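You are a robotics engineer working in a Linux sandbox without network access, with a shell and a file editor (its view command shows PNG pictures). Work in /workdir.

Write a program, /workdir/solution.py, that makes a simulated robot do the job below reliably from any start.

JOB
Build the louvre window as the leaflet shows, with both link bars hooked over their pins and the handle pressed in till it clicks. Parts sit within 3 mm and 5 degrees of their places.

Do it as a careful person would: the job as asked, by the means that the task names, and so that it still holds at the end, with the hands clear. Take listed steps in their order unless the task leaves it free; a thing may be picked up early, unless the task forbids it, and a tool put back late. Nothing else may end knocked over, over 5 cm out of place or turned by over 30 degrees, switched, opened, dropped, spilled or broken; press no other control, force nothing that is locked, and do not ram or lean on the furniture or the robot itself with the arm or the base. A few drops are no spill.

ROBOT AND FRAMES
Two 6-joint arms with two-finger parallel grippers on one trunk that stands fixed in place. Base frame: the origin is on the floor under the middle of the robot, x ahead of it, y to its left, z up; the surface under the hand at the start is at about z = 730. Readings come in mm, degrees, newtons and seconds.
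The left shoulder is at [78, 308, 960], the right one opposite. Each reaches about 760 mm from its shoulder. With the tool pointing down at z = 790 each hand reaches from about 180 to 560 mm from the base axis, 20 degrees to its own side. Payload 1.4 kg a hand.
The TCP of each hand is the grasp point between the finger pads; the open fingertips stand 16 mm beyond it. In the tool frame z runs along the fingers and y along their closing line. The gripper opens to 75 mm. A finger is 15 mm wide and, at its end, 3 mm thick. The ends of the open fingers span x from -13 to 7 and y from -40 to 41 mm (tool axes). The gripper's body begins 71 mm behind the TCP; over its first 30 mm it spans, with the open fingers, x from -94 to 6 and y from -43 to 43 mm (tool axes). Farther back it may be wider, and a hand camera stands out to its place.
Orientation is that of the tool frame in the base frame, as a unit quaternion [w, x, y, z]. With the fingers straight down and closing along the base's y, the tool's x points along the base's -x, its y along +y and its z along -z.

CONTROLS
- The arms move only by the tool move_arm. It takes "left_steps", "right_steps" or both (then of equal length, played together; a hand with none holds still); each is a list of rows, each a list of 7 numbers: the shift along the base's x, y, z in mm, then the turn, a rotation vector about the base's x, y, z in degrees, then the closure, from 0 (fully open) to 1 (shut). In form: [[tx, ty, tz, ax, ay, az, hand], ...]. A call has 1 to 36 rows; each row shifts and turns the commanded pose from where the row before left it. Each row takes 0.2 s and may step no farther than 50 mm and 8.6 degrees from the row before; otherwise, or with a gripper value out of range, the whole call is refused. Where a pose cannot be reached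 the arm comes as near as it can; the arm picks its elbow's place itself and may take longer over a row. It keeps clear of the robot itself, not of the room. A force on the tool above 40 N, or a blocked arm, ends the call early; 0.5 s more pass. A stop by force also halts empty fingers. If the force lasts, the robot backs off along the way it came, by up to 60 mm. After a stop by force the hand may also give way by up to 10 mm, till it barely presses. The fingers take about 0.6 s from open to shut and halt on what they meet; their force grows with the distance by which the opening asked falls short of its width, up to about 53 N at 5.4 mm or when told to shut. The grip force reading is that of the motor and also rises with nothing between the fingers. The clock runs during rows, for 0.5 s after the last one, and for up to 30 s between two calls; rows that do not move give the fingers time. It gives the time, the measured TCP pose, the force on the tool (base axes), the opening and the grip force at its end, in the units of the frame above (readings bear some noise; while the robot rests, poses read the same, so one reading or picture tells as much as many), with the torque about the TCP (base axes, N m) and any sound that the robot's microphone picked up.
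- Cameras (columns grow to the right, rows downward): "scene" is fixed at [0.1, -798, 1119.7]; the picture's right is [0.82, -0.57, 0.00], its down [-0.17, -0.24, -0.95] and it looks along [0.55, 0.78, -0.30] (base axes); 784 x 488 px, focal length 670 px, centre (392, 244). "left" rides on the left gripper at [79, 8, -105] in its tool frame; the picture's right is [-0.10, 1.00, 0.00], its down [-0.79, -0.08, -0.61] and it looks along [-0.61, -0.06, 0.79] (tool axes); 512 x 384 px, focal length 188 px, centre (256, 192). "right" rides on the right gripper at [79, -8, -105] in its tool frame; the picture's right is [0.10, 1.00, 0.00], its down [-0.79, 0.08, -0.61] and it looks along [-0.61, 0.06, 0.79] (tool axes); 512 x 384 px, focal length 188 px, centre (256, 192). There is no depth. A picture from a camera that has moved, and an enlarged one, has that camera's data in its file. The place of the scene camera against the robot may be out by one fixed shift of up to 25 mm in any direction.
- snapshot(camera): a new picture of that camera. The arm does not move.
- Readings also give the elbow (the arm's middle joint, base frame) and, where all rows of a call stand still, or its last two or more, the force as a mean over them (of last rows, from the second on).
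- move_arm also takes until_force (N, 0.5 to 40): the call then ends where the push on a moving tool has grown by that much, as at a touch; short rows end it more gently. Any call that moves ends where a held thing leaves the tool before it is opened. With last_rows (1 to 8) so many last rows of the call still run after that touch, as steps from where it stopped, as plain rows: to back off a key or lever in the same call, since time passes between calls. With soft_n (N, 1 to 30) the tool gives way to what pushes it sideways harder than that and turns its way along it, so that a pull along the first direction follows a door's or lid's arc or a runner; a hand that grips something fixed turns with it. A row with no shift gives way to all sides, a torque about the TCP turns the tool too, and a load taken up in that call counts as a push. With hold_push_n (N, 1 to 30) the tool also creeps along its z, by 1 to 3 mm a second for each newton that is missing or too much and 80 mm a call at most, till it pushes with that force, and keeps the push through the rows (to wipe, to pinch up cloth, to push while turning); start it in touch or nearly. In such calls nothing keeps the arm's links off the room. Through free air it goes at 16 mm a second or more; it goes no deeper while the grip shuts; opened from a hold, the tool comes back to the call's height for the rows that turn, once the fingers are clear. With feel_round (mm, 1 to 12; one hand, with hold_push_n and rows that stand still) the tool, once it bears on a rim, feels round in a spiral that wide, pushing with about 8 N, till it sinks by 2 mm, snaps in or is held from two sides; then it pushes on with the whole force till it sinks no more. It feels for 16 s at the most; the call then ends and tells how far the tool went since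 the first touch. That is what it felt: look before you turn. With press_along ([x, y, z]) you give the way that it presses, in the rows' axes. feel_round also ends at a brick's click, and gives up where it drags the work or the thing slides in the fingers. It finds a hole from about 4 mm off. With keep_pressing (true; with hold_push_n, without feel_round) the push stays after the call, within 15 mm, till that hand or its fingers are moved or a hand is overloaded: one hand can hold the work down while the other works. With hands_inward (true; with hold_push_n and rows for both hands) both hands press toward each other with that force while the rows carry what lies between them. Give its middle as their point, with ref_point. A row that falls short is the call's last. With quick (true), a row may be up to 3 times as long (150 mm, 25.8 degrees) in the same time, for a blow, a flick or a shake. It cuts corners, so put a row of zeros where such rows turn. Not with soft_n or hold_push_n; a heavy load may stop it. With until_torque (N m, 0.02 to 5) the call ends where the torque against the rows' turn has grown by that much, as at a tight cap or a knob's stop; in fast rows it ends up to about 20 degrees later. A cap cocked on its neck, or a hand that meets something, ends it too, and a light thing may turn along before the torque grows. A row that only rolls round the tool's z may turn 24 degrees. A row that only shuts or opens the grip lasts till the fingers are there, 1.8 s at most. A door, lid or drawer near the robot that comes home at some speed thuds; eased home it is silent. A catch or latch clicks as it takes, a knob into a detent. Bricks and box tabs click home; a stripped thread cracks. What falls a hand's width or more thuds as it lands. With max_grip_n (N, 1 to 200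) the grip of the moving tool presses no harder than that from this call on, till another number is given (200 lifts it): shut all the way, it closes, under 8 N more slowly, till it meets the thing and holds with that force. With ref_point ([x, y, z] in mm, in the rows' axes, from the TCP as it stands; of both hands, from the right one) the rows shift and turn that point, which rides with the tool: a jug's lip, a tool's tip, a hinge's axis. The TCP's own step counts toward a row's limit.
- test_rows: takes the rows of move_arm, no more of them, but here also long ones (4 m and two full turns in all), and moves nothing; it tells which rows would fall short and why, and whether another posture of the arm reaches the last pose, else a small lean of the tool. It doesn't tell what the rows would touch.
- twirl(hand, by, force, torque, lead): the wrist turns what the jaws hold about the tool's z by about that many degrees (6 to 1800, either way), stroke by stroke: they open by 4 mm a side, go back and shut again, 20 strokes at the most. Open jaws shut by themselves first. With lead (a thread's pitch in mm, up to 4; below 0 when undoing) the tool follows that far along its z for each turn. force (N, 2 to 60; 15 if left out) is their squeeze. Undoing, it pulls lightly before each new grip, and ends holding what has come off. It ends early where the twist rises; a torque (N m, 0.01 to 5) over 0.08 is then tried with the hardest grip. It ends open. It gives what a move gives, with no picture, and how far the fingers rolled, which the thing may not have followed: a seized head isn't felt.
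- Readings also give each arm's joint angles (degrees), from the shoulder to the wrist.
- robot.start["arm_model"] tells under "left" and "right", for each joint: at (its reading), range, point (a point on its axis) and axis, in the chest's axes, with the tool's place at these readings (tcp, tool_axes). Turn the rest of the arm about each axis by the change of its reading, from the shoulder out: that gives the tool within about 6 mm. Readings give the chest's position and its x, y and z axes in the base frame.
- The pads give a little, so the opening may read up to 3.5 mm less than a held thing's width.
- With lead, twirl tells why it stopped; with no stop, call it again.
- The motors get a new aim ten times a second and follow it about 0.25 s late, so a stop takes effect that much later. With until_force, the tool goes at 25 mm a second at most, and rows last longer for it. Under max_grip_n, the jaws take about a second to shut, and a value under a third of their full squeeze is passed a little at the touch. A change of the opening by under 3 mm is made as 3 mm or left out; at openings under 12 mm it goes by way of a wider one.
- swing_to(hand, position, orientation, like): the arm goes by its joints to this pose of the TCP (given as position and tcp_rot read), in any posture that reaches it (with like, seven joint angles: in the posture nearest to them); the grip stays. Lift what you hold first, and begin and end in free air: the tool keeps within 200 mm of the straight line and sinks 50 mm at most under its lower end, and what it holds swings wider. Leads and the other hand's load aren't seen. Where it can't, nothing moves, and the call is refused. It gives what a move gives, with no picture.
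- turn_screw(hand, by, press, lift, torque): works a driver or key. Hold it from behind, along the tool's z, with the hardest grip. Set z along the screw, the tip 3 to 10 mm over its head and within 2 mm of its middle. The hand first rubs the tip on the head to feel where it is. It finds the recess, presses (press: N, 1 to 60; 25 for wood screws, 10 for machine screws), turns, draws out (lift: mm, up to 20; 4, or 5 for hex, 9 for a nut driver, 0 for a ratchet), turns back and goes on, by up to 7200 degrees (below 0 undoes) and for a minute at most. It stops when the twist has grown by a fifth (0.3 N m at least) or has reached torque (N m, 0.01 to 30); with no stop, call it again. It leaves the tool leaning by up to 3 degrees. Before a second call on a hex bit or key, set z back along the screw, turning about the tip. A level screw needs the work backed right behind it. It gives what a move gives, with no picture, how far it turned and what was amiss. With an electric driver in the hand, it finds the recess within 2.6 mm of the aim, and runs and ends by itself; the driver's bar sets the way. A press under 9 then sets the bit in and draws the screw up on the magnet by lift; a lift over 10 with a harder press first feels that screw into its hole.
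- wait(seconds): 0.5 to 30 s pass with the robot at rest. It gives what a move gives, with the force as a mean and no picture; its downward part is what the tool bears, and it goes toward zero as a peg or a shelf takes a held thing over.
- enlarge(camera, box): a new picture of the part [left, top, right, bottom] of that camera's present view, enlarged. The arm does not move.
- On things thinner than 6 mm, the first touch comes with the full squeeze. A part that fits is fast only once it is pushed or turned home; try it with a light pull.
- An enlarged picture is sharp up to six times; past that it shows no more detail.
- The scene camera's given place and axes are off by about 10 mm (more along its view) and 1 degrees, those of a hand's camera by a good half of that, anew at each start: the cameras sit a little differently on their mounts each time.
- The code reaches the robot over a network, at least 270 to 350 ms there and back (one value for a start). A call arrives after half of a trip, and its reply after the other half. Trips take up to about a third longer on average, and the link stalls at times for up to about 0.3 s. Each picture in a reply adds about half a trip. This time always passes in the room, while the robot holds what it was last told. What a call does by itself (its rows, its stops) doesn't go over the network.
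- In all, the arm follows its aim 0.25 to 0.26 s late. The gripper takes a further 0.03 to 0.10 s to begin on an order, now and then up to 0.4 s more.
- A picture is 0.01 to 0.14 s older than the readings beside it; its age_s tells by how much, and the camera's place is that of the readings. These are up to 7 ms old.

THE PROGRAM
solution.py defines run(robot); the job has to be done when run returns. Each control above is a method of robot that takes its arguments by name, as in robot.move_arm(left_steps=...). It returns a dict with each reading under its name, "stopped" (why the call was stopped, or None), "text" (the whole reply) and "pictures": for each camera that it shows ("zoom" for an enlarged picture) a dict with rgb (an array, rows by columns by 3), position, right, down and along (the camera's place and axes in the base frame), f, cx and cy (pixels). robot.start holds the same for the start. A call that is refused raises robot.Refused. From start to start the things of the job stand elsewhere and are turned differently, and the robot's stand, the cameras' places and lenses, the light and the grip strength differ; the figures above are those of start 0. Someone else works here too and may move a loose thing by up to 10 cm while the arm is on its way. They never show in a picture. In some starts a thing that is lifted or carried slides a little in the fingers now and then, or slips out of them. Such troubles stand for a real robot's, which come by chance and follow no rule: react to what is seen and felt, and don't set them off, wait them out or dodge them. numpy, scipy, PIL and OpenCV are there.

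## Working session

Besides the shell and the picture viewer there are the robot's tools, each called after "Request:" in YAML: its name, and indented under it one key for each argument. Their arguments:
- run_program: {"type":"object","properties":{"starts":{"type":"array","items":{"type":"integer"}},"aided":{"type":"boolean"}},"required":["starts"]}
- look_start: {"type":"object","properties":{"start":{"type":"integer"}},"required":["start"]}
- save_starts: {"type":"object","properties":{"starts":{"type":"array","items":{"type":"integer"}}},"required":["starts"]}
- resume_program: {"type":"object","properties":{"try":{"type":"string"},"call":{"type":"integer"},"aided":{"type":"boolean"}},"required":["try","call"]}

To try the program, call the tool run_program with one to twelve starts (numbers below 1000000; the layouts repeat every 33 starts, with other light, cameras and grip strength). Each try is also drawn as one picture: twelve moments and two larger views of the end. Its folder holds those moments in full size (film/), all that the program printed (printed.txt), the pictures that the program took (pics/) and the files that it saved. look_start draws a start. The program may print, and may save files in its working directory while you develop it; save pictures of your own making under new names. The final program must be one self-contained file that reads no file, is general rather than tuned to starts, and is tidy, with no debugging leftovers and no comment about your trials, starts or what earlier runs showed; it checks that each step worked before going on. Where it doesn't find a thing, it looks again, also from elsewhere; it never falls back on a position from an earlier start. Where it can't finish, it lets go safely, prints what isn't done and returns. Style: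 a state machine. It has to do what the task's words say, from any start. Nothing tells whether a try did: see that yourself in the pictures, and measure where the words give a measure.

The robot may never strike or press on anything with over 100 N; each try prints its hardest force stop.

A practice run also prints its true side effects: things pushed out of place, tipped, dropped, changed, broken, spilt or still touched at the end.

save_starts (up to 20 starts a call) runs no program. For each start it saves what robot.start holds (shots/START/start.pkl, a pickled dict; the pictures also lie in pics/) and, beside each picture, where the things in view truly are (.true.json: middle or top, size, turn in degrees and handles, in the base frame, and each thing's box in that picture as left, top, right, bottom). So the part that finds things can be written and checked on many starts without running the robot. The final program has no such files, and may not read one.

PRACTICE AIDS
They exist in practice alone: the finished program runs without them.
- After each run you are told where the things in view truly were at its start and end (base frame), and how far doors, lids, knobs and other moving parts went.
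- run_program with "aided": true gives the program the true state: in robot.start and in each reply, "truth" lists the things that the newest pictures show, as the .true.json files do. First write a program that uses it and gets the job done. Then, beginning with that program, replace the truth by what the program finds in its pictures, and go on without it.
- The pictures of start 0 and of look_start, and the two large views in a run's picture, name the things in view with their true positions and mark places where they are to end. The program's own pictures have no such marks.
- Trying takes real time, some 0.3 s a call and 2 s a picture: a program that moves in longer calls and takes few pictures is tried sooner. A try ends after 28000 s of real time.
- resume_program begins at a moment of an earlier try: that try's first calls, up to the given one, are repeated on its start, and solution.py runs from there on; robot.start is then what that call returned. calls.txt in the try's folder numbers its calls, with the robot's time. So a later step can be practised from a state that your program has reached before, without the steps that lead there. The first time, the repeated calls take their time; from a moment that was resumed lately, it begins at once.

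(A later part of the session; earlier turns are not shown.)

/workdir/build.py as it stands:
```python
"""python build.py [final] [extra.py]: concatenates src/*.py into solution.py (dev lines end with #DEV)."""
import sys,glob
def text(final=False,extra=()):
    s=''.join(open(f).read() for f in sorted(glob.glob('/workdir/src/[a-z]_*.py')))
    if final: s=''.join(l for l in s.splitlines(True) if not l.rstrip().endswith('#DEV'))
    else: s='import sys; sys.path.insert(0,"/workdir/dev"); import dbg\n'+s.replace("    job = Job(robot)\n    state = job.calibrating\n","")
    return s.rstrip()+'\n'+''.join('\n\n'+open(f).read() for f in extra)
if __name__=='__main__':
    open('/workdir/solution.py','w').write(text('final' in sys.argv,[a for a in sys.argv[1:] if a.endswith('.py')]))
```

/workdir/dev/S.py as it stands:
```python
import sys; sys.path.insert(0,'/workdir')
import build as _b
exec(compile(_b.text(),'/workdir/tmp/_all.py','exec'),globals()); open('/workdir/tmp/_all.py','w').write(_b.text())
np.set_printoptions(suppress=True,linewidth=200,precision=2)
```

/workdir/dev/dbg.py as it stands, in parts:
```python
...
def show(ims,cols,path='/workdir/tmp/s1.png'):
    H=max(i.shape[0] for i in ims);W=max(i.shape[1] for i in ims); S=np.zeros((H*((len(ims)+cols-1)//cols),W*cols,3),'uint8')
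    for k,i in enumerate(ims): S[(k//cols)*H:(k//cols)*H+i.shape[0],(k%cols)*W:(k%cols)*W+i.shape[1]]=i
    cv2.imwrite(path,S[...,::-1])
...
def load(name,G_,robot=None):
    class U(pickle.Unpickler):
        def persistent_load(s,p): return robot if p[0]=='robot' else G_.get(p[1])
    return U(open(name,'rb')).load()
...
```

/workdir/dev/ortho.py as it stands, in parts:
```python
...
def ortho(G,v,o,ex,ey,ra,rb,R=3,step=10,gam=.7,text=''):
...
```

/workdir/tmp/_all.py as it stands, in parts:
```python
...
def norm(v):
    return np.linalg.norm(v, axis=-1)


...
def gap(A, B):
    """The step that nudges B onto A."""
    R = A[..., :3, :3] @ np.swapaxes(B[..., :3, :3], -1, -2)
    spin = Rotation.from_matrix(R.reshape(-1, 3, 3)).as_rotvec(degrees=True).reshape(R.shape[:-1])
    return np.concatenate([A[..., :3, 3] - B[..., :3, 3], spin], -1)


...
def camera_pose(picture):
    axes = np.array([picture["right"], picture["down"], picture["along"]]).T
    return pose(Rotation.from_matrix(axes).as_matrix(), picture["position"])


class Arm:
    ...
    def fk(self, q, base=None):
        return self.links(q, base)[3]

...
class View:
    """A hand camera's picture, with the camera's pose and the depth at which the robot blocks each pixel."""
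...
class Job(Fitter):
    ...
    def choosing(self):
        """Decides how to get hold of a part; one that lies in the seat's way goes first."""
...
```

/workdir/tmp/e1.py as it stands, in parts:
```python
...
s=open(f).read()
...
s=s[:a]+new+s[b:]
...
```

```bash
cd /workdir; grep -n "FIT\|STATE\|SETBACK\|peck" runs/026_start49/out.txt | cut -c1-210 | head -70; ls runs/026_start49/pics | head -60 | tr '\n' ' '
```

```text
1:[   2] STATE calibrating call 0 step 0
30:[  80] STATE surveying call 14 step 0
66:[ 224] FIT 1 strays
67:[ 224] STATE choosing call 36 step 0
69:[ 242] STATE picking call 36 step 0
71:[ 284] FIT 2 part [79. 51. 39. 40.] 0.79 222 [-1.6 -1.4  1.1 -0.  -0.5 -0.2] | err [-0.9 -1.8  1.1]
77:[ 303] STATE routing call 43 step 0
79:[ 303] STATE passing call 43 step 0
82:[ 325] FIT 3 part [80.] 0.80 297 [-2.1  3.5 -0.9  0.1  1.2  1.5] | err [-1.7  0.7 -0.1]
87:[ 348] STATE routing call 50 step 0
89:[ 348] STATE lining_up call 50 step 0
92:[ 374] FIT 4 frame left 0.74 641 [-3.4  2.6  1.2  0.   0.1 -0.3] 
93:[ 378] FIT 5 frame right 0.70 498 [-1.  -2.2  9.5 -0.3  0.4  0. ] 
94:[ 379] FIT 6 part [75.] 0.75 638 [ 2.5  0.  -2.5  0.2  0.1  0.5] | in frame [-100.7   88.8  103.5] true [-101.6   90.2  102. ] tilt 1 yaw -180.0
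99:[ 402] FIT 7 frame left 0.82 670 [-3.9  2.   6.6  0.1  1.1 -0.2] 
100:[ 406] FIT 8 frame right 0.75 435 [ 4.1 -5.2 10.1 -0.5  0.8  0.3] 
101:[ 407] FIT 9 part [67.] 0.67 554 [ 5.9 -0.3 -3.9 -0.1 -0.8  0.4] | in frame [-106.7   86.4   81.2] true [-106.6   90.2   79. ] tilt 0 yaw -180.0
103:[ 407] STATE inserting call 60 step 0
106:[ 421] peck 0 0 [ 0.2  0.2 27. ] [ 0.3 -1.7  9. ]
111:[ 438] peck 0 1.5 [-0.   0.9 27.5] [ 0.3 -1.3  8. ]
117:[ 462] peck 0 -1.5 [ 0.2 -2.6 27.1] [ 1.1 -3.6  7.9]
121:[ 474] peck 1.3 0 [ 0.5 -1.3 27.2] [-0.2 -1.9  7.7]
128:[ 501] peck -1.3 0 [ 0.1 -1.7 27. ] [-1.2  0.2  7.3]
130:[ 504] SETBACK the clip does not go in
131:[ 504] STATE recovering call 81 step 0
133:[ 507] STATE routing call 82 step 0
135:[ 507] STATE lining_up call 82 step 0
138:[ 516] FIT 10 frame left 0.83 704 [ 2.5  2.1  1.4 -0.2  0.4  0.2] 
139:[ 519] FIT 11 frame right 0.69 468 [ 4.7 -8.1  6.  -0.7 -1.7  0.4] 
140:[ 520] FIT 12 part [68.] 0.68 615 [-3.3  0.1 -0.5 -0.3 -1.9 -0. ] | in frame [-103.4   87.9  110.9] true [-104.6   92.2  108. ] tilt 1 yaw -180.0
143:[ 536] FIT 13 frame left 0.78 598 [-1.4 -2.4 -0.8  0.1 -0.1 -0.3] 
144:[ 540] FIT 14 frame right 0.75 370 [ 2.7 -8.   2.3 -0.5 -1.9  0.3] 
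145:[ 540] FIT 15 part [66.] 0.66 606 [ 2.2 -0.1 -1.7  0.   0.8  0.1] | in frame [-106.2   91.5   78.3] true [-106.7   95.2   79. ] tilt 1 yaw -180.0
151:[ 566] FIT 16 frame left 0.78 600 [ 0.6  0.1 -0.1  0.1  0.   0.2] 
152:[ 570] FIT 17 frame right 0.73 375 [ 4.7 -6.4  4.5 -0.6 -1.9  0.5] 
153:[ 571] FIT 18 part [66.] 0.66 611 [-0.4 -0.  -0.6  0.  -0.  -0.1] | in frame [-105.7   87.3   80.4] true [-106.6   91.2   81. ] tilt 1 yaw -180.0
155:[ 571] STATE inserting call 95 step 0
157:[ 579] peck 0 0 [ 0.1 -0.1 24.2] [-0.6 -2.   7.9]
161:[ 594] peck 0 1.5 [ 0.1  0.1 24. ] [-0.5 -0.4  4.9]
166:[ 612] peck 0 -1.5 [ 0.3 -2.1 24.2] [ 0.5 -1.1  7.3]
171:[ 632] peck 1.3 0 [-0.5  4.3 13.5] [0.4 0.1 2.8]
180:[ 663] SETBACK an arm was stopped on its way
181:[ 663] STATE recovering call 113 step 0
183:[ 668] STATE routing call 114 step 0
185:[ 668] STATE lining_up call 114 step 0
188:[ 678] FIT 19 frame left 0.85 693 [ 0.7  3.   0.7 -0.2 -0.  -0. ] 
189:[ 682] FIT 20 frame right 0.68 534 [ 7.5 -5.5  0.5 -0.3 -1.8  0.3] 
190:[ 683] FIT 21 part [71.] 0.71 530 [-0.7 -0.   0.1 -0.1  0.   0.3] | in frame [-95.3  82.9 101.5] true [-96.5  87.3 101. ] tilt 2 yaw 179.0
195:[ 709] FIT 22 frame left 0.78 599 [-0.8 -3.6 -0.8  0.2  0.1 -0.1] 
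196:[ 713] FIT 23 frame right 0.71 428 [ 7.  -6.9 -1.2 -0.3 -1.6  0.3] 
197:[ 714] FIT 24 part [73.] 0.73 514 [ 0.5 -0.   0.1  0.  -0.1 -0. ] | in frame [-106.6   92.4   82.1] true [-107.7   96.1   83. ] tilt 0 yaw 179.0
203:[ 740] FIT 25 frame left 0.78 605 [ 0.1  0.6  0.2  0.1 -0.2  0.1] 
204:[ 744] FIT 26 frame right 0.68 427 [ 7.  -5.1  2.9 -0.6 -1.9  0.4] 
205:[ 745] FIT 27 part [68.] 0.68 480 [-0.6  0.1  0.5 -0.  -0.4  0. ] | in frame [-106.    86.7   83.6] true [-107.6   90.1   84. ] tilt 0 yaw 179.0
207:[ 745] STATE inserting call 129 step 0
213:[ 773] peck 0 0 [-0.2 -0.3 25.5] [ 1.2 -1.9  6.6]
219:[ 796] peck 0 1.5 [ 0.2  1.4 25.4] [-1.4 -0.5  6.1]
223:[ 809] peck 0 -1.5 [-0.1 -1.  25.5] [-0.2 -0.5  5.9]
228:[ 829] peck 1.3 0 [ 0.  -0.1 25.4] [ 0.4 -1.3  6.6]
235:[ 856] peck -1.3 0 [ 0.2 -0.9 25.5] [ 0.6 -2.1  7.2]
237:[ 859] SETBACK the clip does not go in
238:[ 859] STATE recovering call 153 step 0
240:[ 863] STATE routing call 154 step 0
242:[ 863] STATE lining_up call 154 step 0
263:[1059] FIT 28 frame left 0.84 671 [-0.6  1.2  1.1 -0.3  0.1 -0.2] 
264:[1063] FIT 29 frame right 0.88 632 [ 2.1  6.5 -0.4 -1.  -0.3  0.1] 
265:[1064] FIT 30 part [77.] 0.77 565 [0.2 0.  1.1 0.1 1.9 0.1] | in frame [-99.2  87.5 108.3] true [-99.6  91.3 106. ] tilt 1 yaw 179.0
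268:[1080] FIT 31 frame left 0.82 640 [-0.9 -0.6 -1.6  0.1 -0.1  0. ] 
269:[1084] FIT 32 frame right 0.88 572 [ 2.6  5.9 -1.1 -0.9 -0.3  0.3] 
270:[1085] FIT 33 part [73.] 0.73 502 [ 1.  -0.   0.6  0.   0.4  0.2] | in frame [-105.6   88.9   80.1] true [-106.6   93.2   78. ] tilt 1 yaw 179.0
000_left.json 000_left.png 000_right.json 000_right.png 000_scene.json 000_scene.png 002_right.json 002_right.png 003_left.json 003_left.png 006_right.json 006_right.png 007_left.json 007_left.png 010_right.json 010_right.png 011_left.json 011_left.png 014_right.json 014_right.png 015_left.json 015_left.png 016_zoom.json 016_zoom.png 017_zoom.json 017_zoom.png 020_right.json 020_right.png 021_zoom.json 021_zoom.png 022_left.json 022_left.png 023_zoom.json 023_zoom.png 025_zoom.json 025_zoom.png 028_right.json 028_right.png 029_zoom.json 029_zoom.png 030_left.json 030_left.png 031_zoom.json 031_zoom.png 032_zoom.json 032_zoom.png 035_right.json 035_right.png 036_zoom.json 036_zoom.png 037_left.json 037_left.png 038_zoom.json 038_zoom.png 039_zoom.json 039_zoom.png 042_zoom.json 042_zoom.png 044_zoom.json 044_zoom.png 
```

```bash
cd /workdir; cat > tmp/or49.py <<'E'
import sys,json; sys.path.insert(0,'dev')
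from S import *; import S as SS; from ortho import ortho
from PIL import Image
np.set_printoptions(suppress=True,precision=1,linewidth=200); dbg.G=vars(SS)
r=sys.argv[1]
import glob
job,_,_=dbg.load(sorted(glob.glob('runs/%s/st/*choosing.pkl'%r))[0],vars(SS))
ims=[]
for side in ('left','right'):
    arm=getattr(job,side); S=[s for s in job.calibration.sightings[arm] if s[3]==0]
    files=sorted(glob.glob('runs/%s/pics/*_%s.png'%(r,side)))[1:]
    for f in files[:4]:
        J=json.load(open(f[:-3]+'json')); pic=dict(J); pic['rgb']=np.array(Image.open(f).convert('RGB'))
        if len(ims)==0: print(J)
        T=camera_pose(pic)
        best=min(S,key=lambda s:norm(gap(arm.fk(s[0],arm.drawn_base)@arm.drawn_mount,T)))
        d=norm(gap(arm.fk(best[0],arm.drawn_base)@arm.drawn_mount,T)); print(f,d)
        if d>2: continue
        arm.motors=best[0]; pic.update(f=arm.lens['f'],cx=arm.lens['cx'],cy=arm.lens['cy'])
        v=View(pic,arm,np.zeros((1,4))+[0,0,-900,1]); v.T=best[1]
        ims.append(ortho(None,v,(0,0,45),(1,0,0),(0,1,0),(-170,170),(-170,170),R=1.5,step=44,text=f[-14:]))
dbg.show(ims[:6],3)
E
python tmp/or49.py 026_start49
```

```text
{'position': [372.6, 406.5, 1038.4], 'right': [0.9689, 0.0767, 0.2351], 'down': [-0.1953, -0.3456, 0.9178], 'along': [0.1516, -0.9353, -0.3199], 'f': 188.0, 'cx': 256.0, 'cy': 192.0, 'age_s': 0.047}
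runs/026_start49/pics/003_left.png 1.7658692876393214
runs/026_start49/pics/007_left.png 1.7286926920009942
runs/026_start49/pics/011_left.png 1.1523606338512555
runs/026_start49/pics/015_left.png 1.7137110433942877
runs/026_start49/pics/002_right.png 0.2455576927287186
runs/026_start49/pics/006_right.png 0.21182850395115216
runs/026_start49/pics/010_right.png 0.6052049329714436
runs/026_start49/pics/014_right.png 1.0963473701715776
```

View /workdir/tmp/s1.png

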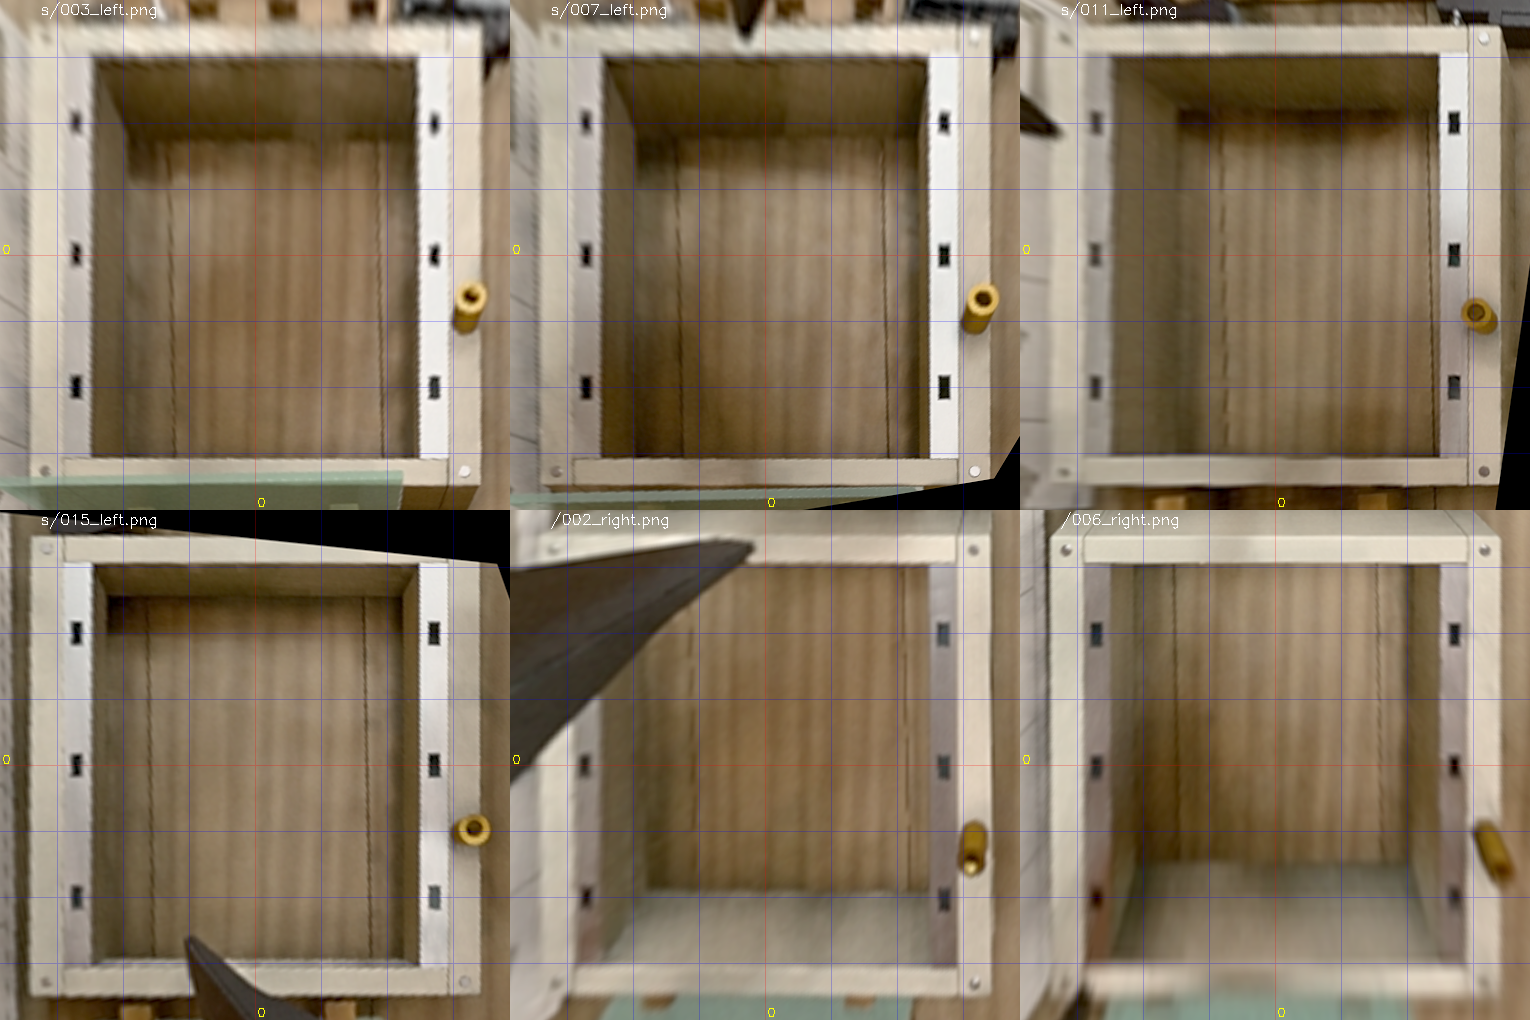

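```bash
cd /workdir; sed -n '165,180p;242,262p' runs/026_start49/out.txt | cut -c1-230; grep -n "no route\|goal blocked\|CUT\|SETBACK" runs/026_start49/out.txt | cut -c1-200 | tail -40; cat tmp/ed.py
```

```text
[ 612]    move left 6 to [543.4  15.6 835.5] err [ 0.2 -0.5 10.3] dq [-0.  -0.5 -1.6  2.1 -0.2 -0.2] F [ 0.5 -1.1  7.3] w 11.2 
[ 612] peck 0 -1.5 [ 0.3 -2.1 24.2] [ 0.5 -1.1  7.3]
[ 616]    move left 3 to [542.8  15.7 855.5] err [-0.1 -0.7  1.1] dq [ 0.   0.2 -0.7  0.7 -0.1 -0. ] F [-2.8  2.  -0.9] w 11.2 
[ 622]    move left 6 to [543.2  17.2 852.5] err [ 0.  -0.9 -1.9] dq [-0.   0.4 -0.3  0.1 -0.3  0.2] F [-3.9  1.5 -0.2] w 11.2 
[ 627]    move left 6 to [543.2  17.2 852.5] err [ 0.4 -0.2  0.8] dq [-0.1  0.  -0.2  0.1 -0.4 -0.2] F [-0.5  0.3  0.5] w 11.2 
[ 632]    move left 6 to [544.7  17.1 835.6] err [-1.3  3.2 -0.4] dq [-0.1 -0.1  0.1  0.6  0.5 -0.1] F [0.4 0.1 2.8] w 11.2 
[ 632] peck 1.3 0 [-0.5  4.3 13.5] [0.4 0.1 2.8]
[ 636]    move left 3 to [543.8  17.1 821.5] err [-1.9  1.2 -0.2] dq [ 0.2 -0.2  0.4  0.2  0.5 -0.3] F [ 0.3 -0.2  0.9] w 11.2 
[ 641]    move left 5 to [510.7  33.  778.6] err [ 30.4 -13.4  39.9] dq [-0.  -2.6 -1.8 -3.9  1.9 -0.1] F [-3.4  1.6  5.9] w 11.2 
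[ 644] pressed 7.0 0 [-0.7  3.9 -0.6] [ 3.1 -2.4  0.4]
[ 650]    move left 6 to [474.4  51.  742.3] err [ 63.7 -30.9  73.6] dq [ 0.1 -5.9 -2.3 -9.4  3.5 -0.2] F [-0.9  1.  14.2] w 11.2 
[ 654] pressed 14.0 0 [-1.3  2.9 -0.9] [ 4.3 -3.4  1.6]
[ 663]    HEARD 113 stopped in row 10 (left hand): the arm was blocked; the commanded pose is now the measured one
[ 663] CUT stopped in row 10 (left hand): the arm was blocked; the commanded pose is now the measured one []
[ 663]    move left 9 to [413.2  81.9 699.4] err [128.8 -62.2 120.3] dq [  0.  -10.6  -5.2 -17.5   6.8   0. ] F [-2.1  0.2  3.9] w 11.2 STOPPED
[ 663] SETBACK an arm was stopped on its way
[ 863] STATE lining_up call 154 step 0
[ 870] no route right [20. 25.] 40 [[ 14.   31.8 131.8 -52.9  37.8 -98.7]
 [ 60.8  73.5  42.3  47.5 146.8 -97.1]]
[ 879] no route right [20.7 28. ] 45 [[ 14.   31.8 131.8 -52.9  37.8 -98.7]
 [ 60.8  73.5  42.3  47.5 146.8 -97.1]]
[ 925]    move left 15 to [285.3 382.3 945.1] err [ 1.9 -1.   2.5] dq [ 0.2 -0.2 -0.4  0.2 -0.2  0.1] F [1.4 0.3 0.7] w 11.2 
[ 925]    move right 26 to [ 298.7 -382.   944.2] err [ 1.1  0.7 -1.8] dq [ 0.3  0.1  0.3 -0.5  0.  -0.2] F [ 1.1 -0.4 -1.7] w 55.8 
[ 934] no route left [30.  18.8] 47 [[-19.8   4.8 107.6  67.2  89.8   0.1]
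 [ 33.1  50.1  60.6  38.7 107.1  26.7]]
[ 943] no route right [30. 28.] 69 [[-19.7   5.1 108.3  66.5  90.   -0.2]
 [ 60.8  73.5  42.3  47.5 146.8 -97.1]]
[ 973]    move left 1 to [285.3 382.3 945.1] err [ 1.1 -0.3  0.1] dq [ 0.2  0.3 -0.3  0.1  0.1  0.1] F [-2.  -1.9 -0.6] w 11.2 
[ 973]    move right 1 to [ 298.7 -382.   944.2] err [ 0.4  0.7 -0.5] dq [ 0.2  0.1  0.1 -0.1 -0.  -0.3] F [ 0.6 -0.5 -0.9] w 55.8 
[ 979] no route left [30.  18.8] 37 [[-19.8   5.3 107.7  67.1  90.1   0.1]
 [ 33.1  50.1  60.6  38.7 107.1  26.7]]
[ 987] no route right [30. 28.] 73 [[-19.8   5.1 108.1  66.9  90.   -0.3]
 [ 60.8  73.5  42.3  47.5 146.8 -97.1]]
[1015]    move left 1 to [285.3 382.3 945.1] err [ 0.9 -0.3  0.9] dq [ 0.1 -0.  -0.2  0.1  0.  -0. ] F [1.6 0.8 0.4] w 11.2 
[1015]    move right 1 to [ 298.7 -382.   944.2] err [ 0.7  0.3 -0. ] dq [ 0.1  0.  -0.  -0.1 -0.  -0.2] F [ 0.2 -0.1 -0.4] w 55.8 
[1044]    move right 26 to [483.4 113.2 862.7] err [ 0.7 -1.5 -1.7] dq [-0.1 -0.4  1.3 -1.2 -0.  -0.1] F [ 2.4  4.2 -0.4] w 55.8 
[1056]    move left 22 to [539.3  17.2 878.4] err [-2.9  0.1 -1.8] dq [ 0.2 -0.5  1.2 -0.6  0.  -0. ] F [ 0.3 -1.2  1.5] w 11.2 
130:[ 504] SETBACK the clip does not go in
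178:[ 663] CUT stopped in row 10 (left hand): the arm was blocked; the commanded pose is now the measured one []
180:[ 663] SETBACK an arm was stopped on its way
237:[ 859] SETBACK the clip does not go in
243:[ 870] no route right [20. 25.] 40 [[ 14.   31.8 131.8 -52.9  37.8 -98.7]
245:[ 879] no route right [20.7 28. ] 45 [[ 14.   31.8 131.8 -52.9  37.8 -98.7]
249:[ 934] no route left [30.  18.8] 47 [[-19.8   4.8 107.6  67.2  89.8   0.1]
251:[ 943] no route right [30. 28.] 69 [[-19.7   5.1 108.3  66.5  90.   -0.2]
255:[ 979] no route left [30.  18.8] 37 [[-19.8   5.3 107.7  67.1  90.1   0.1]
257:[ 987] no route right [30. 28.] 73 [[-19.8   5.1 108.1  66.9  90.   -0.3]
301:[1203] SETBACK the clip does not go in
307:[1209] no route right [28.8 30. ] 56 [[  60.7   73.3   43.9   46.2  146.9  -97.4]
309:[1214] no route right [30. 30.] 59 [[  60.7   73.3   43.9   46.2  146.9  -97.4]
311:[1218] no route left [15.5 30. ] 45 [[ 33.4  47.8  67.   31.3 108.5  26.2]
313:[1222] no route right [28.8 30. ] 82 [[ 60.7  73.3  43.9  46.2 146.9 -97.4]
315:[1222] SETBACK there is no free way for the arms
319:[1226] no route right [28.8 30. ] 67 [[ 60.7  73.3  43.9  46.2 146.9 -97.4]
321:[1226] goal blocked left [ 15.5 -52.1] 19.437896728515625
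340:[1397] goal blocked right [ 30.  -63.6] 30.0
369:[1554] SETBACK the frame is not where it was
381:[1591] SETBACK there is no free way for the arms
393:[1621] SETBACK there is no free way for the arms
405:[1643] SETBACK there is no free way for the arms
416:[1667] SETBACK there is no free way for the arms
424:[1701] SETBACK there is no free way for the arms
def sub(f,a,b,c=1):
    f='/workdir/src/'+f if not f.startswith('/') else f
    s=open(f).read(); assert a in s,(f,a); open(f,'w').write(s.replace(a,b) if c==0 else s.replace(a,b,c))
def cut(f,a,b,new):
    """replaces from the start of a up to the start of b"""
    f='/workdir/src/'+f; s=open(f).read(); i=s.index(a); j=s.index(b,i+1) if b else len(s); open(f,'w').write(s[:i]+new+s[j:])
```

```bash
cd /workdir; cat tmp/mockrun.py; cat dev/S.py; cat build.py
```

```text
import sys,time,os; sys.path.insert(0,'dev')
from S import *; import S as SS, world
dbg.G=vars(SS)
class V:
    def __init__(s,arm): s.arm=arm; s.T=arm.camera(arm.motors); s.T_read=s.T
SS.refit=lambda *a,**k:[]; SS.register=SS.refit; SS.support=lambda *a:(1,1000)
q=dbg.log; dbg.log=lambda *a:q(*a) if a[0] in('goal blocked','no route','drags') else None
for k in map(int,sys.argv[1:]):
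    S=world.build(vars(SS),k,'Job'); S.surveyed=True; S.frame.merit=1; S.look=lambda arm,*a,**k:V(arm)
    n=len(S.loose(CLIP)); S.steps=S.steps[6-n:] if n<6 else S.steps
    ci=S.close_in; ph=S.press_home; dr=S.drag
    def close_in(arm,part,grasp,width):
        sf=S.set_fingers
        def f(a,o): S.robot.least[a.side]=width; sf(a,o)
        S.set_fingers=f; ci(arm,part,grasp,width); S.set_fingers=sf
    def drag(d): T=d.part.T; S.robot.least[d.arm.side]=0; dr(d); d.part.T=d.motion@T; d.part.merit=1
    S.close_in=close_in; S.drag=drag; S.inspect=lambda *a:0; S.press_home=lambda arm,step:S.glide(arm,S.goal(arm,step))
    for a in S.arms: a.friction=lambda q:np.zeros(6); a.yielding=lambda q,f,p:0*q
    state=S.choosing; t0=time.time(); seq=''
    while state and S.detours<9:
        seq+=state.__name__[:2]+' '
        try: state=state()
        except Setback as e: print('  setback',12-len(S.steps),state.__name__,e); S.detours+=1; state=S.recovering
    print(k,'OK' if not S.steps else 'FAIL',n,seq.replace('ro ','').replace('ch pi ','').replace('li in ch ','| '),'calls',S.robot.n,'sim %d'%S.robot.t,'cpu %d'%(time.time()-t0),flush=True)
import sys; sys.path.insert(0,'/workdir')
import build as _b
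exec(compile(_b.text(),'/workdir/tmp/_all.py','exec'),globals()); open('/workdir/tmp/_all.py','w').write(_b.text())
np.set_printoptions(suppress=True,linewidth=200,precision=2)
"""python build.py [final] [extra.py]: concatenates src/*.py into solution.py (dev lines end with #DEV)."""
import sys,glob
def text(final=False,extra=()):
    s=''.join(open(f).read() for f in sorted(glob.glob('/workdir/src/[a-z]_*.py')))
    if final: s=''.join(l for l in s.splitlines(True) if not l.rstrip().endswith('#DEV'))
    else: s='import sys; sys.path.insert(0,"/workdir/dev"); import dbg\n'+s.replace("    job = Job(robot)\n    state = job.calibrating\n","")
    return s.rstrip()+'\n'+''.join('\n\n'+open(f).read() for f in extra)
if __name__=='__main__':
    open('/workdir/solution.py','w').write(text('final' in sys.argv,[a for a in sys.argv[1:] if a.endswith('.py')]))
```

```bash
cd /workdir; grep -n "STATE\|SETBACK\|CUT\|FIT.*frame\|closed\|seated" runs/026_start53/out.txt | grep -v "routing\|choosing" | cut -c1-170 | sed -n '1,140p' | awk '{$1=$1};1' | cut -c1-150 | tail -110
```

```text
162:[ 668] FIT 21 frame right 0.72 681 [-10.2 -2. 3.4 -0.5 -0.2 0.2]
163:[ 669] FIT 22 part [68.] 0.68 501 [ 0.1 -0. 0.2 0.1 -0.1 0.1] | in frame [-104.9 1.2 81.5] true [-105. 0.7 82. ] tilt 0 yaw -180.0
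165:[ 669] STATE inserting call 101 step 1
173:[ 701] STATE checking call 108 step 1
174:[ 703] FIT 23 frame left 0.87 447 [-1.4 -0.4 -0.4 0. -0.3 -0. ]
175:[ 707] FIT 24 frame right 0.63 483 [-9.3 -1.2 3.4 -0.7 -0.4 0.1]
176:[ 708] FIT 25 part [74.] 0.74 634 [-0.2 -0.2 -0.2 0.5 0. -0.1] | in frame [-106.6 -0.3 49.8] true [-107.1 -0.3 50. ] tilt 1 yaw 179.0
177:[ 708] seated a clip in the jamb without the bush 0.74 [-0.2 0.3 -0.2]
180:[ 714] STATE picking call 110 step 2
187:[ 751] closed right short 10.2 width 56.0 32.5 [ 0.3 -0.7 10.2 -0.3 0.1 0.2]
189:[ 756] SETBACK the fingers did not close on the part as they should
190:[ 756] STATE recovering call 118 step 2
193:[ 762] STATE searching call 118 step 2
208:[ 817] STATE picking call 124 step 2
213:[ 865] closed right short 0.4 width 31.9 32.5 [-1.5 -1.3 -0.2 -0. 0.4 0.3]
217:[ 869] STATE passing call 130 step 2
225:[ 923] closed left short 0.0 width 10.9 12.0 [-1.5 0.2 -0.8 -0.3 0. -0.1]
229:[ 930] STATE lining_up call 140 step 2
234:[1005] FIT 30 frame left 0.72 728 [ 0.1 -3.5 0.6 0.7 -0.1 -0. ]
235:[1009] FIT 31 frame right 0.65 679 [ 1. 0. 0.3 -0.8 0. 0.2]
236:[1011] FIT 32 part [84.] 0.84 609 [-0. 2.2 3.1 0.6 0.3 -0.3] | in frame [-102.8 -90.5 111.9] true [-103.2 -89.5 111. ] tilt 2 yaw 179.0
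239:[1031] FIT 33 frame left 0.75 600 [ 0.4 -0.2 0.5 0.2 0.1 0.1]
240:[1036] FIT 34 frame right 0.71 679 [-2.2 -1.4 6.3 -0.5 0.6 0.3]
241:[1037] FIT 35 part [67.] 0.67 502 [-0.2 -1.8 -3.6 0.6 -0.1 0.1] | in frame [-103.7 -88.3 78.7] true [-106.1 -87.3 81. ] tilt 0 yaw 179.0
244:[1049] FIT 36 frame left 0.74 589 [-0.1 -0. 0.2 0. -0. 0. ]
245:[1054] FIT 37 frame right 0.72 748 [-1.3 0.8 3.9 -1. 0.3 0.1]
246:[1056] FIT 38 part [71.] 0.71 533 [ 0. 0.8 1.2 -0.2 -0.1 -0.1] | in frame [-106.5 -88.3 82.9] true [-108.1 -87.3 84. ] tilt 0 yaw 179.0
248:[1056] STATE inserting call 151 step 2
255:[1085] STATE checking call 157 step 2
256:[1088] FIT 39 frame left 0.79 441 [-1.4 0.7 -0.3 -0.2 -0.4 0.1]
257:[1092] FIT 40 frame right 0.82 723 [-1.5 2.6 3.1 -1.5 0.3 0.1]
258:[1093] FIT 41 part [75.] 0.75 639 [-0.6 -0.2 0.9 0.4 -0.1 0.5] | in frame [-106.5 -88.6 50.9] true [-107.1 -87.3 50. ] tilt 1 yaw -180.0
259:[1093] seated a clip in the jamb without the bush 0.75 [-0.2 0.6 0.9]
263:[1107] STATE picking call 160 step 3
269:[1147] closed right short 12.0 width 55.7 32.5 [-4.6 -1.7 11.1 -0.5 1.1 -0. ]
271:[1152] SETBACK the fingers did not close on the part as they should
272:[1152] STATE recovering call 167 step 3
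275:[1160] STATE picking call 167 step 3
280:[1191] closed right short -0.1 width 32.5 32.5 [-1.2 -0.6 -0. 0.1 0.1 0. ]
284:[1195] STATE passing call 173 step 3
291:[1249] closed left short 0.4 width 30.5 30.5 [-0.4 0.4 -0.7 0.1 0.6 -0. ]
295:[1256] STATE lining_up call 182 step 3
298:[1270] FIT 45 frame left 0.81 587 [-1.4 -0.6 4.2 0.3 1.5 -0.4]
299:[1276] FIT 46 frame right 0.69 2031 [-0.1 -1.1 -0.7 0.1 0.1 0.1]
300:[1277] FIT 47 part [52.] 0.52 320 [ 4.2 -0.6 0.6 0.1 2.3 0.2] | in frame [103.2 86.8 108.6] true [104. 83.4 107. ] tilt 1 yaw 3.0
301:[1282] FIT 48 part [54. 49. 29. 33.] 0.54 356 [ 4.2 -0.8 0.6 0.4 2.3 0.3] | in frame [103.4 86.9 108.6] true [104. 83.4 107. ] tilt 1 yaw 3.0
306:[1322] FIT 49 frame left 0.71 420 [0.9 0.6 0.1 0.4 0.1 0.5]
307:[1327] FIT 50 frame right 0.64 1230 [ 2.4 -0. -0.3 -0.3 -1.3 0.5]
308:[1328] FIT 51 part [53.] 0.53 354 [ 1. 0.1 -0.3 0.3 0.1 0.2] | in frame [102.9 87.7 79.7] true [104. 84.4 78. ] tilt 4 yaw 3.0
309:[1332] FIT 52 part [63. 52. 30. 30.] 0.63 416 [-0.8 0.5 -2.6 -0.4 -3.7 2.2] | in frame [102.5 85.9 77.5] true [104. 84.4 78. ] tilt 4 yaw 3.0
311:[1333] STATE inserting call 191 step 3
324:[1409] CUT stopped in row 10 (left hand): the arm was blocked; the commanded pose is now the measured one []
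326:[1409] SETBACK an arm was stopped on its way
327:[1409] STATE recovering call 202 step 3
331:[1415] STATE lining_up call 203 step 3
334:[1425] FIT 53 frame left 0.79 511 [ 0.1 -0.3 0.1 -0.2 0.2 -0.3]
335:[1432] FIT 54 frame right 0.71 2171 [-1.3 -0.5 2.1 -0.6 -1. -0.4]
336:[1434] FIT 55 part [64.] 0.64 446 [-2. 0.3 0.9 0. -0.4 0.1] | in frame [100.7 78.8 102.5] true [102.8 77.5 102. ] tilt 2 yaw 0.0
341:[1467] FIT 56 frame left 0.79 451 [-0.5 1.8 0.2 -0.1 -0.3 -0. ]
342:[1473] FIT 57 frame right 0.71 1432 [ 0.2 1.1 1.5 -0.4 -1.2 -0.1]
343:[1474] FIT 58 part [67.] 0.67 440 [ 1.6 -0.1 -0.8 0.1 0.4 0.1] | in frame [103.8 86.8 78.7] true [106. 85.4 79. ] tilt 1 yaw 0.0
345:[1474] STATE inserting call 212 step 3
358:[1547] CUT stopped in row 10 (left hand): the arm was blocked; the commanded pose is now the measured one []
360:[1547] SETBACK an arm was stopped on its way
361:[1547] STATE recovering call 223 step 3
365:[1554] STATE lining_up call 224 step 3
368:[1562] FIT 59 frame left 0.82 532 [-0.2 -0.8 -0.4 -0.1 0.3 -0.3]
369:[1567] FIT 60 frame right 0.69 1982 [ 0.7 -0.8 -0.8 -0.4 -1. 0.1]
370:[1568] FIT 61 part [70.] 0.70 459 [-1.2 0.2 4.8 0.2 0. -0.3] | in frame [101.7 80.8 105.6] true [103.8 79.4 101. ] tilt 2 yaw -1.0
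375:[1601] FIT 62 frame left 0.79 458 [ 0.3 0.9 0. 0. -0.2 0.2]
376:[1607] FIT 63 frame right 0.63 1015 [ 3.3 -0.2 -0.8 -0.2 -0.9 0.3]
377:[1607] FIT 64 part [68.] 0.68 406 [ 1. -0.1 -0.6 0. 1.1 0.1] | in frame [103.4 90.2 79.6] true [105.2 89.4 76. ] tilt 0 yaw 0.0
379:[1607] STATE inserting call 233 step 3
390:[1666] CUT stopped in row 10 (left hand): the arm was blocked; the commanded pose is now the measured one []
392:[1666] SETBACK an arm was stopped on its way
393:[1666] STATE recovering call 242 step 3
397:[1672] STATE lining_up call 243 step 3
400:[1681] FIT 65 frame left 0.82 526 [ 1.5 -0. 1.3 -0.2 0.6 -0.3]
401:[1686] FIT 66 frame right 0.67 1672 [ 1.1 0.1 -2.8 -0.3 -1.6 0.7]
402:[1687] FIT 67 part [64.] 0.64 465 [-1.2 0.1 -3.7 -0.1 -1.6 -0.1] | in frame [105.5 83.5 100.4] true [107.9 81.3 100. ] tilt 0 yaw -1.0
407:[1717] FIT 68 frame left 0.78 459 [ 2.1 2.2 1.2 -0. 0.2 0.2]
408:[1721] FIT 69 frame right 0.69 1325 [ 1.5 -0.5 -4.2 -0.1 -2. 1. ]
409:[1722] FIT 70 part [66.] 0.66 453 [ 0.5 -0. -0.3 -0. -0.1 -0. ] | in frame [103.4 90. 83. ] true [106.1 88.3 83. ] tilt 0 yaw 0.0
411:[1722] STATE inserting call 252 step 3
421:[1777] CUT stopped in row 10 (left hand): the arm was blocked; the commanded pose is now the measured one []
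423:[1777] SETBACK an arm was stopped on its way
424:[1777] STATE recovering call 260 step 3
428:[1784] STATE lining_up call 261 step 3
431:[1793] FIT 71 frame left 0.84 538 [ 0.3 -1.5 -0.1 -0. 0.4 -0.2]
432:[1799] FIT 72 frame right 0.68 1602 [-1.3 -2.1 -1.8 -0.1 -1.8 0.5]
433:[1800] FIT 73 part [72.] 0.72 460 [-1.6 0.1 4.6 0.2 2. -0.4] | in frame [105.1 82.1 107.3] true [107.8 79.3 103. ] tilt 1 yaw -1.0
438:[1835] FIT 74 frame left 0.70 410 [ 1.8 -0.3 0.7 0.3 -0. 0.3]
439:[1840] FIT 75 frame right 0.69 1148 [ 0.1 0. -1.7 -0. -2.1 0.8]
440:[1841] FIT 76 part [71.] 0.71 423 [ 0.5 -0.1 0. 0. -1.2 -0.2] | in frame [104.3 90.2 79.8] true [106.1 88.3 76. ] tilt 3 yaw 0.0
446:[1871] FIT 77 frame left 0.73 426 [-2.1 0. -2. 0.1 -0.5 -0.2]
447:[1876] FIT 78 frame right 0.66 1103 [-2.6 1. -1.6 -0.3 -2.2 0.6]
448:[1877] FIT 79 part [71.] 0.71 422 [ 1.3 -0.1 -0.1 0. -0.4 -0.1] | in frame [105.4 87.1 78.6] true [107. 85.3 75. ] tilt 1 yaw 0.0
450:[1877] STATE inserting call 276 step 3
461:[1937] CUT stopped in row 10 (left hand): the arm was blocked; the commanded pose is now the measured one []
463:[1937] SETBACK an arm was stopped on its way
464:[1937] STATE recovering call 285 step 3
467:[1944] STATE laying_down call 286 step 3
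470:[1969] CUT None ["left hand out of reach, approached as far as the arm can: row 4 (row 4: the arm would meet the robot's body; short by 4.0 mm and
472:[1969] SETBACK an arm was stopped on its way
473:[1969] STATE recovering call 290 step 3
477:[1982] STATE searching call 291 step 3
491:[2040] STATE picking call 297 step 3
497:[2095] closed left short 0.9 width 12.0 12.0 [-2.9 0.9 0.5 0.1 0.3 -0. ]
501:[2104] STATE lining_up call 304 step 3
504:[2126] FIT 82 frame left 0.51 461 [-5. 4.4 3.1 1.8 0.5 1.1]
```

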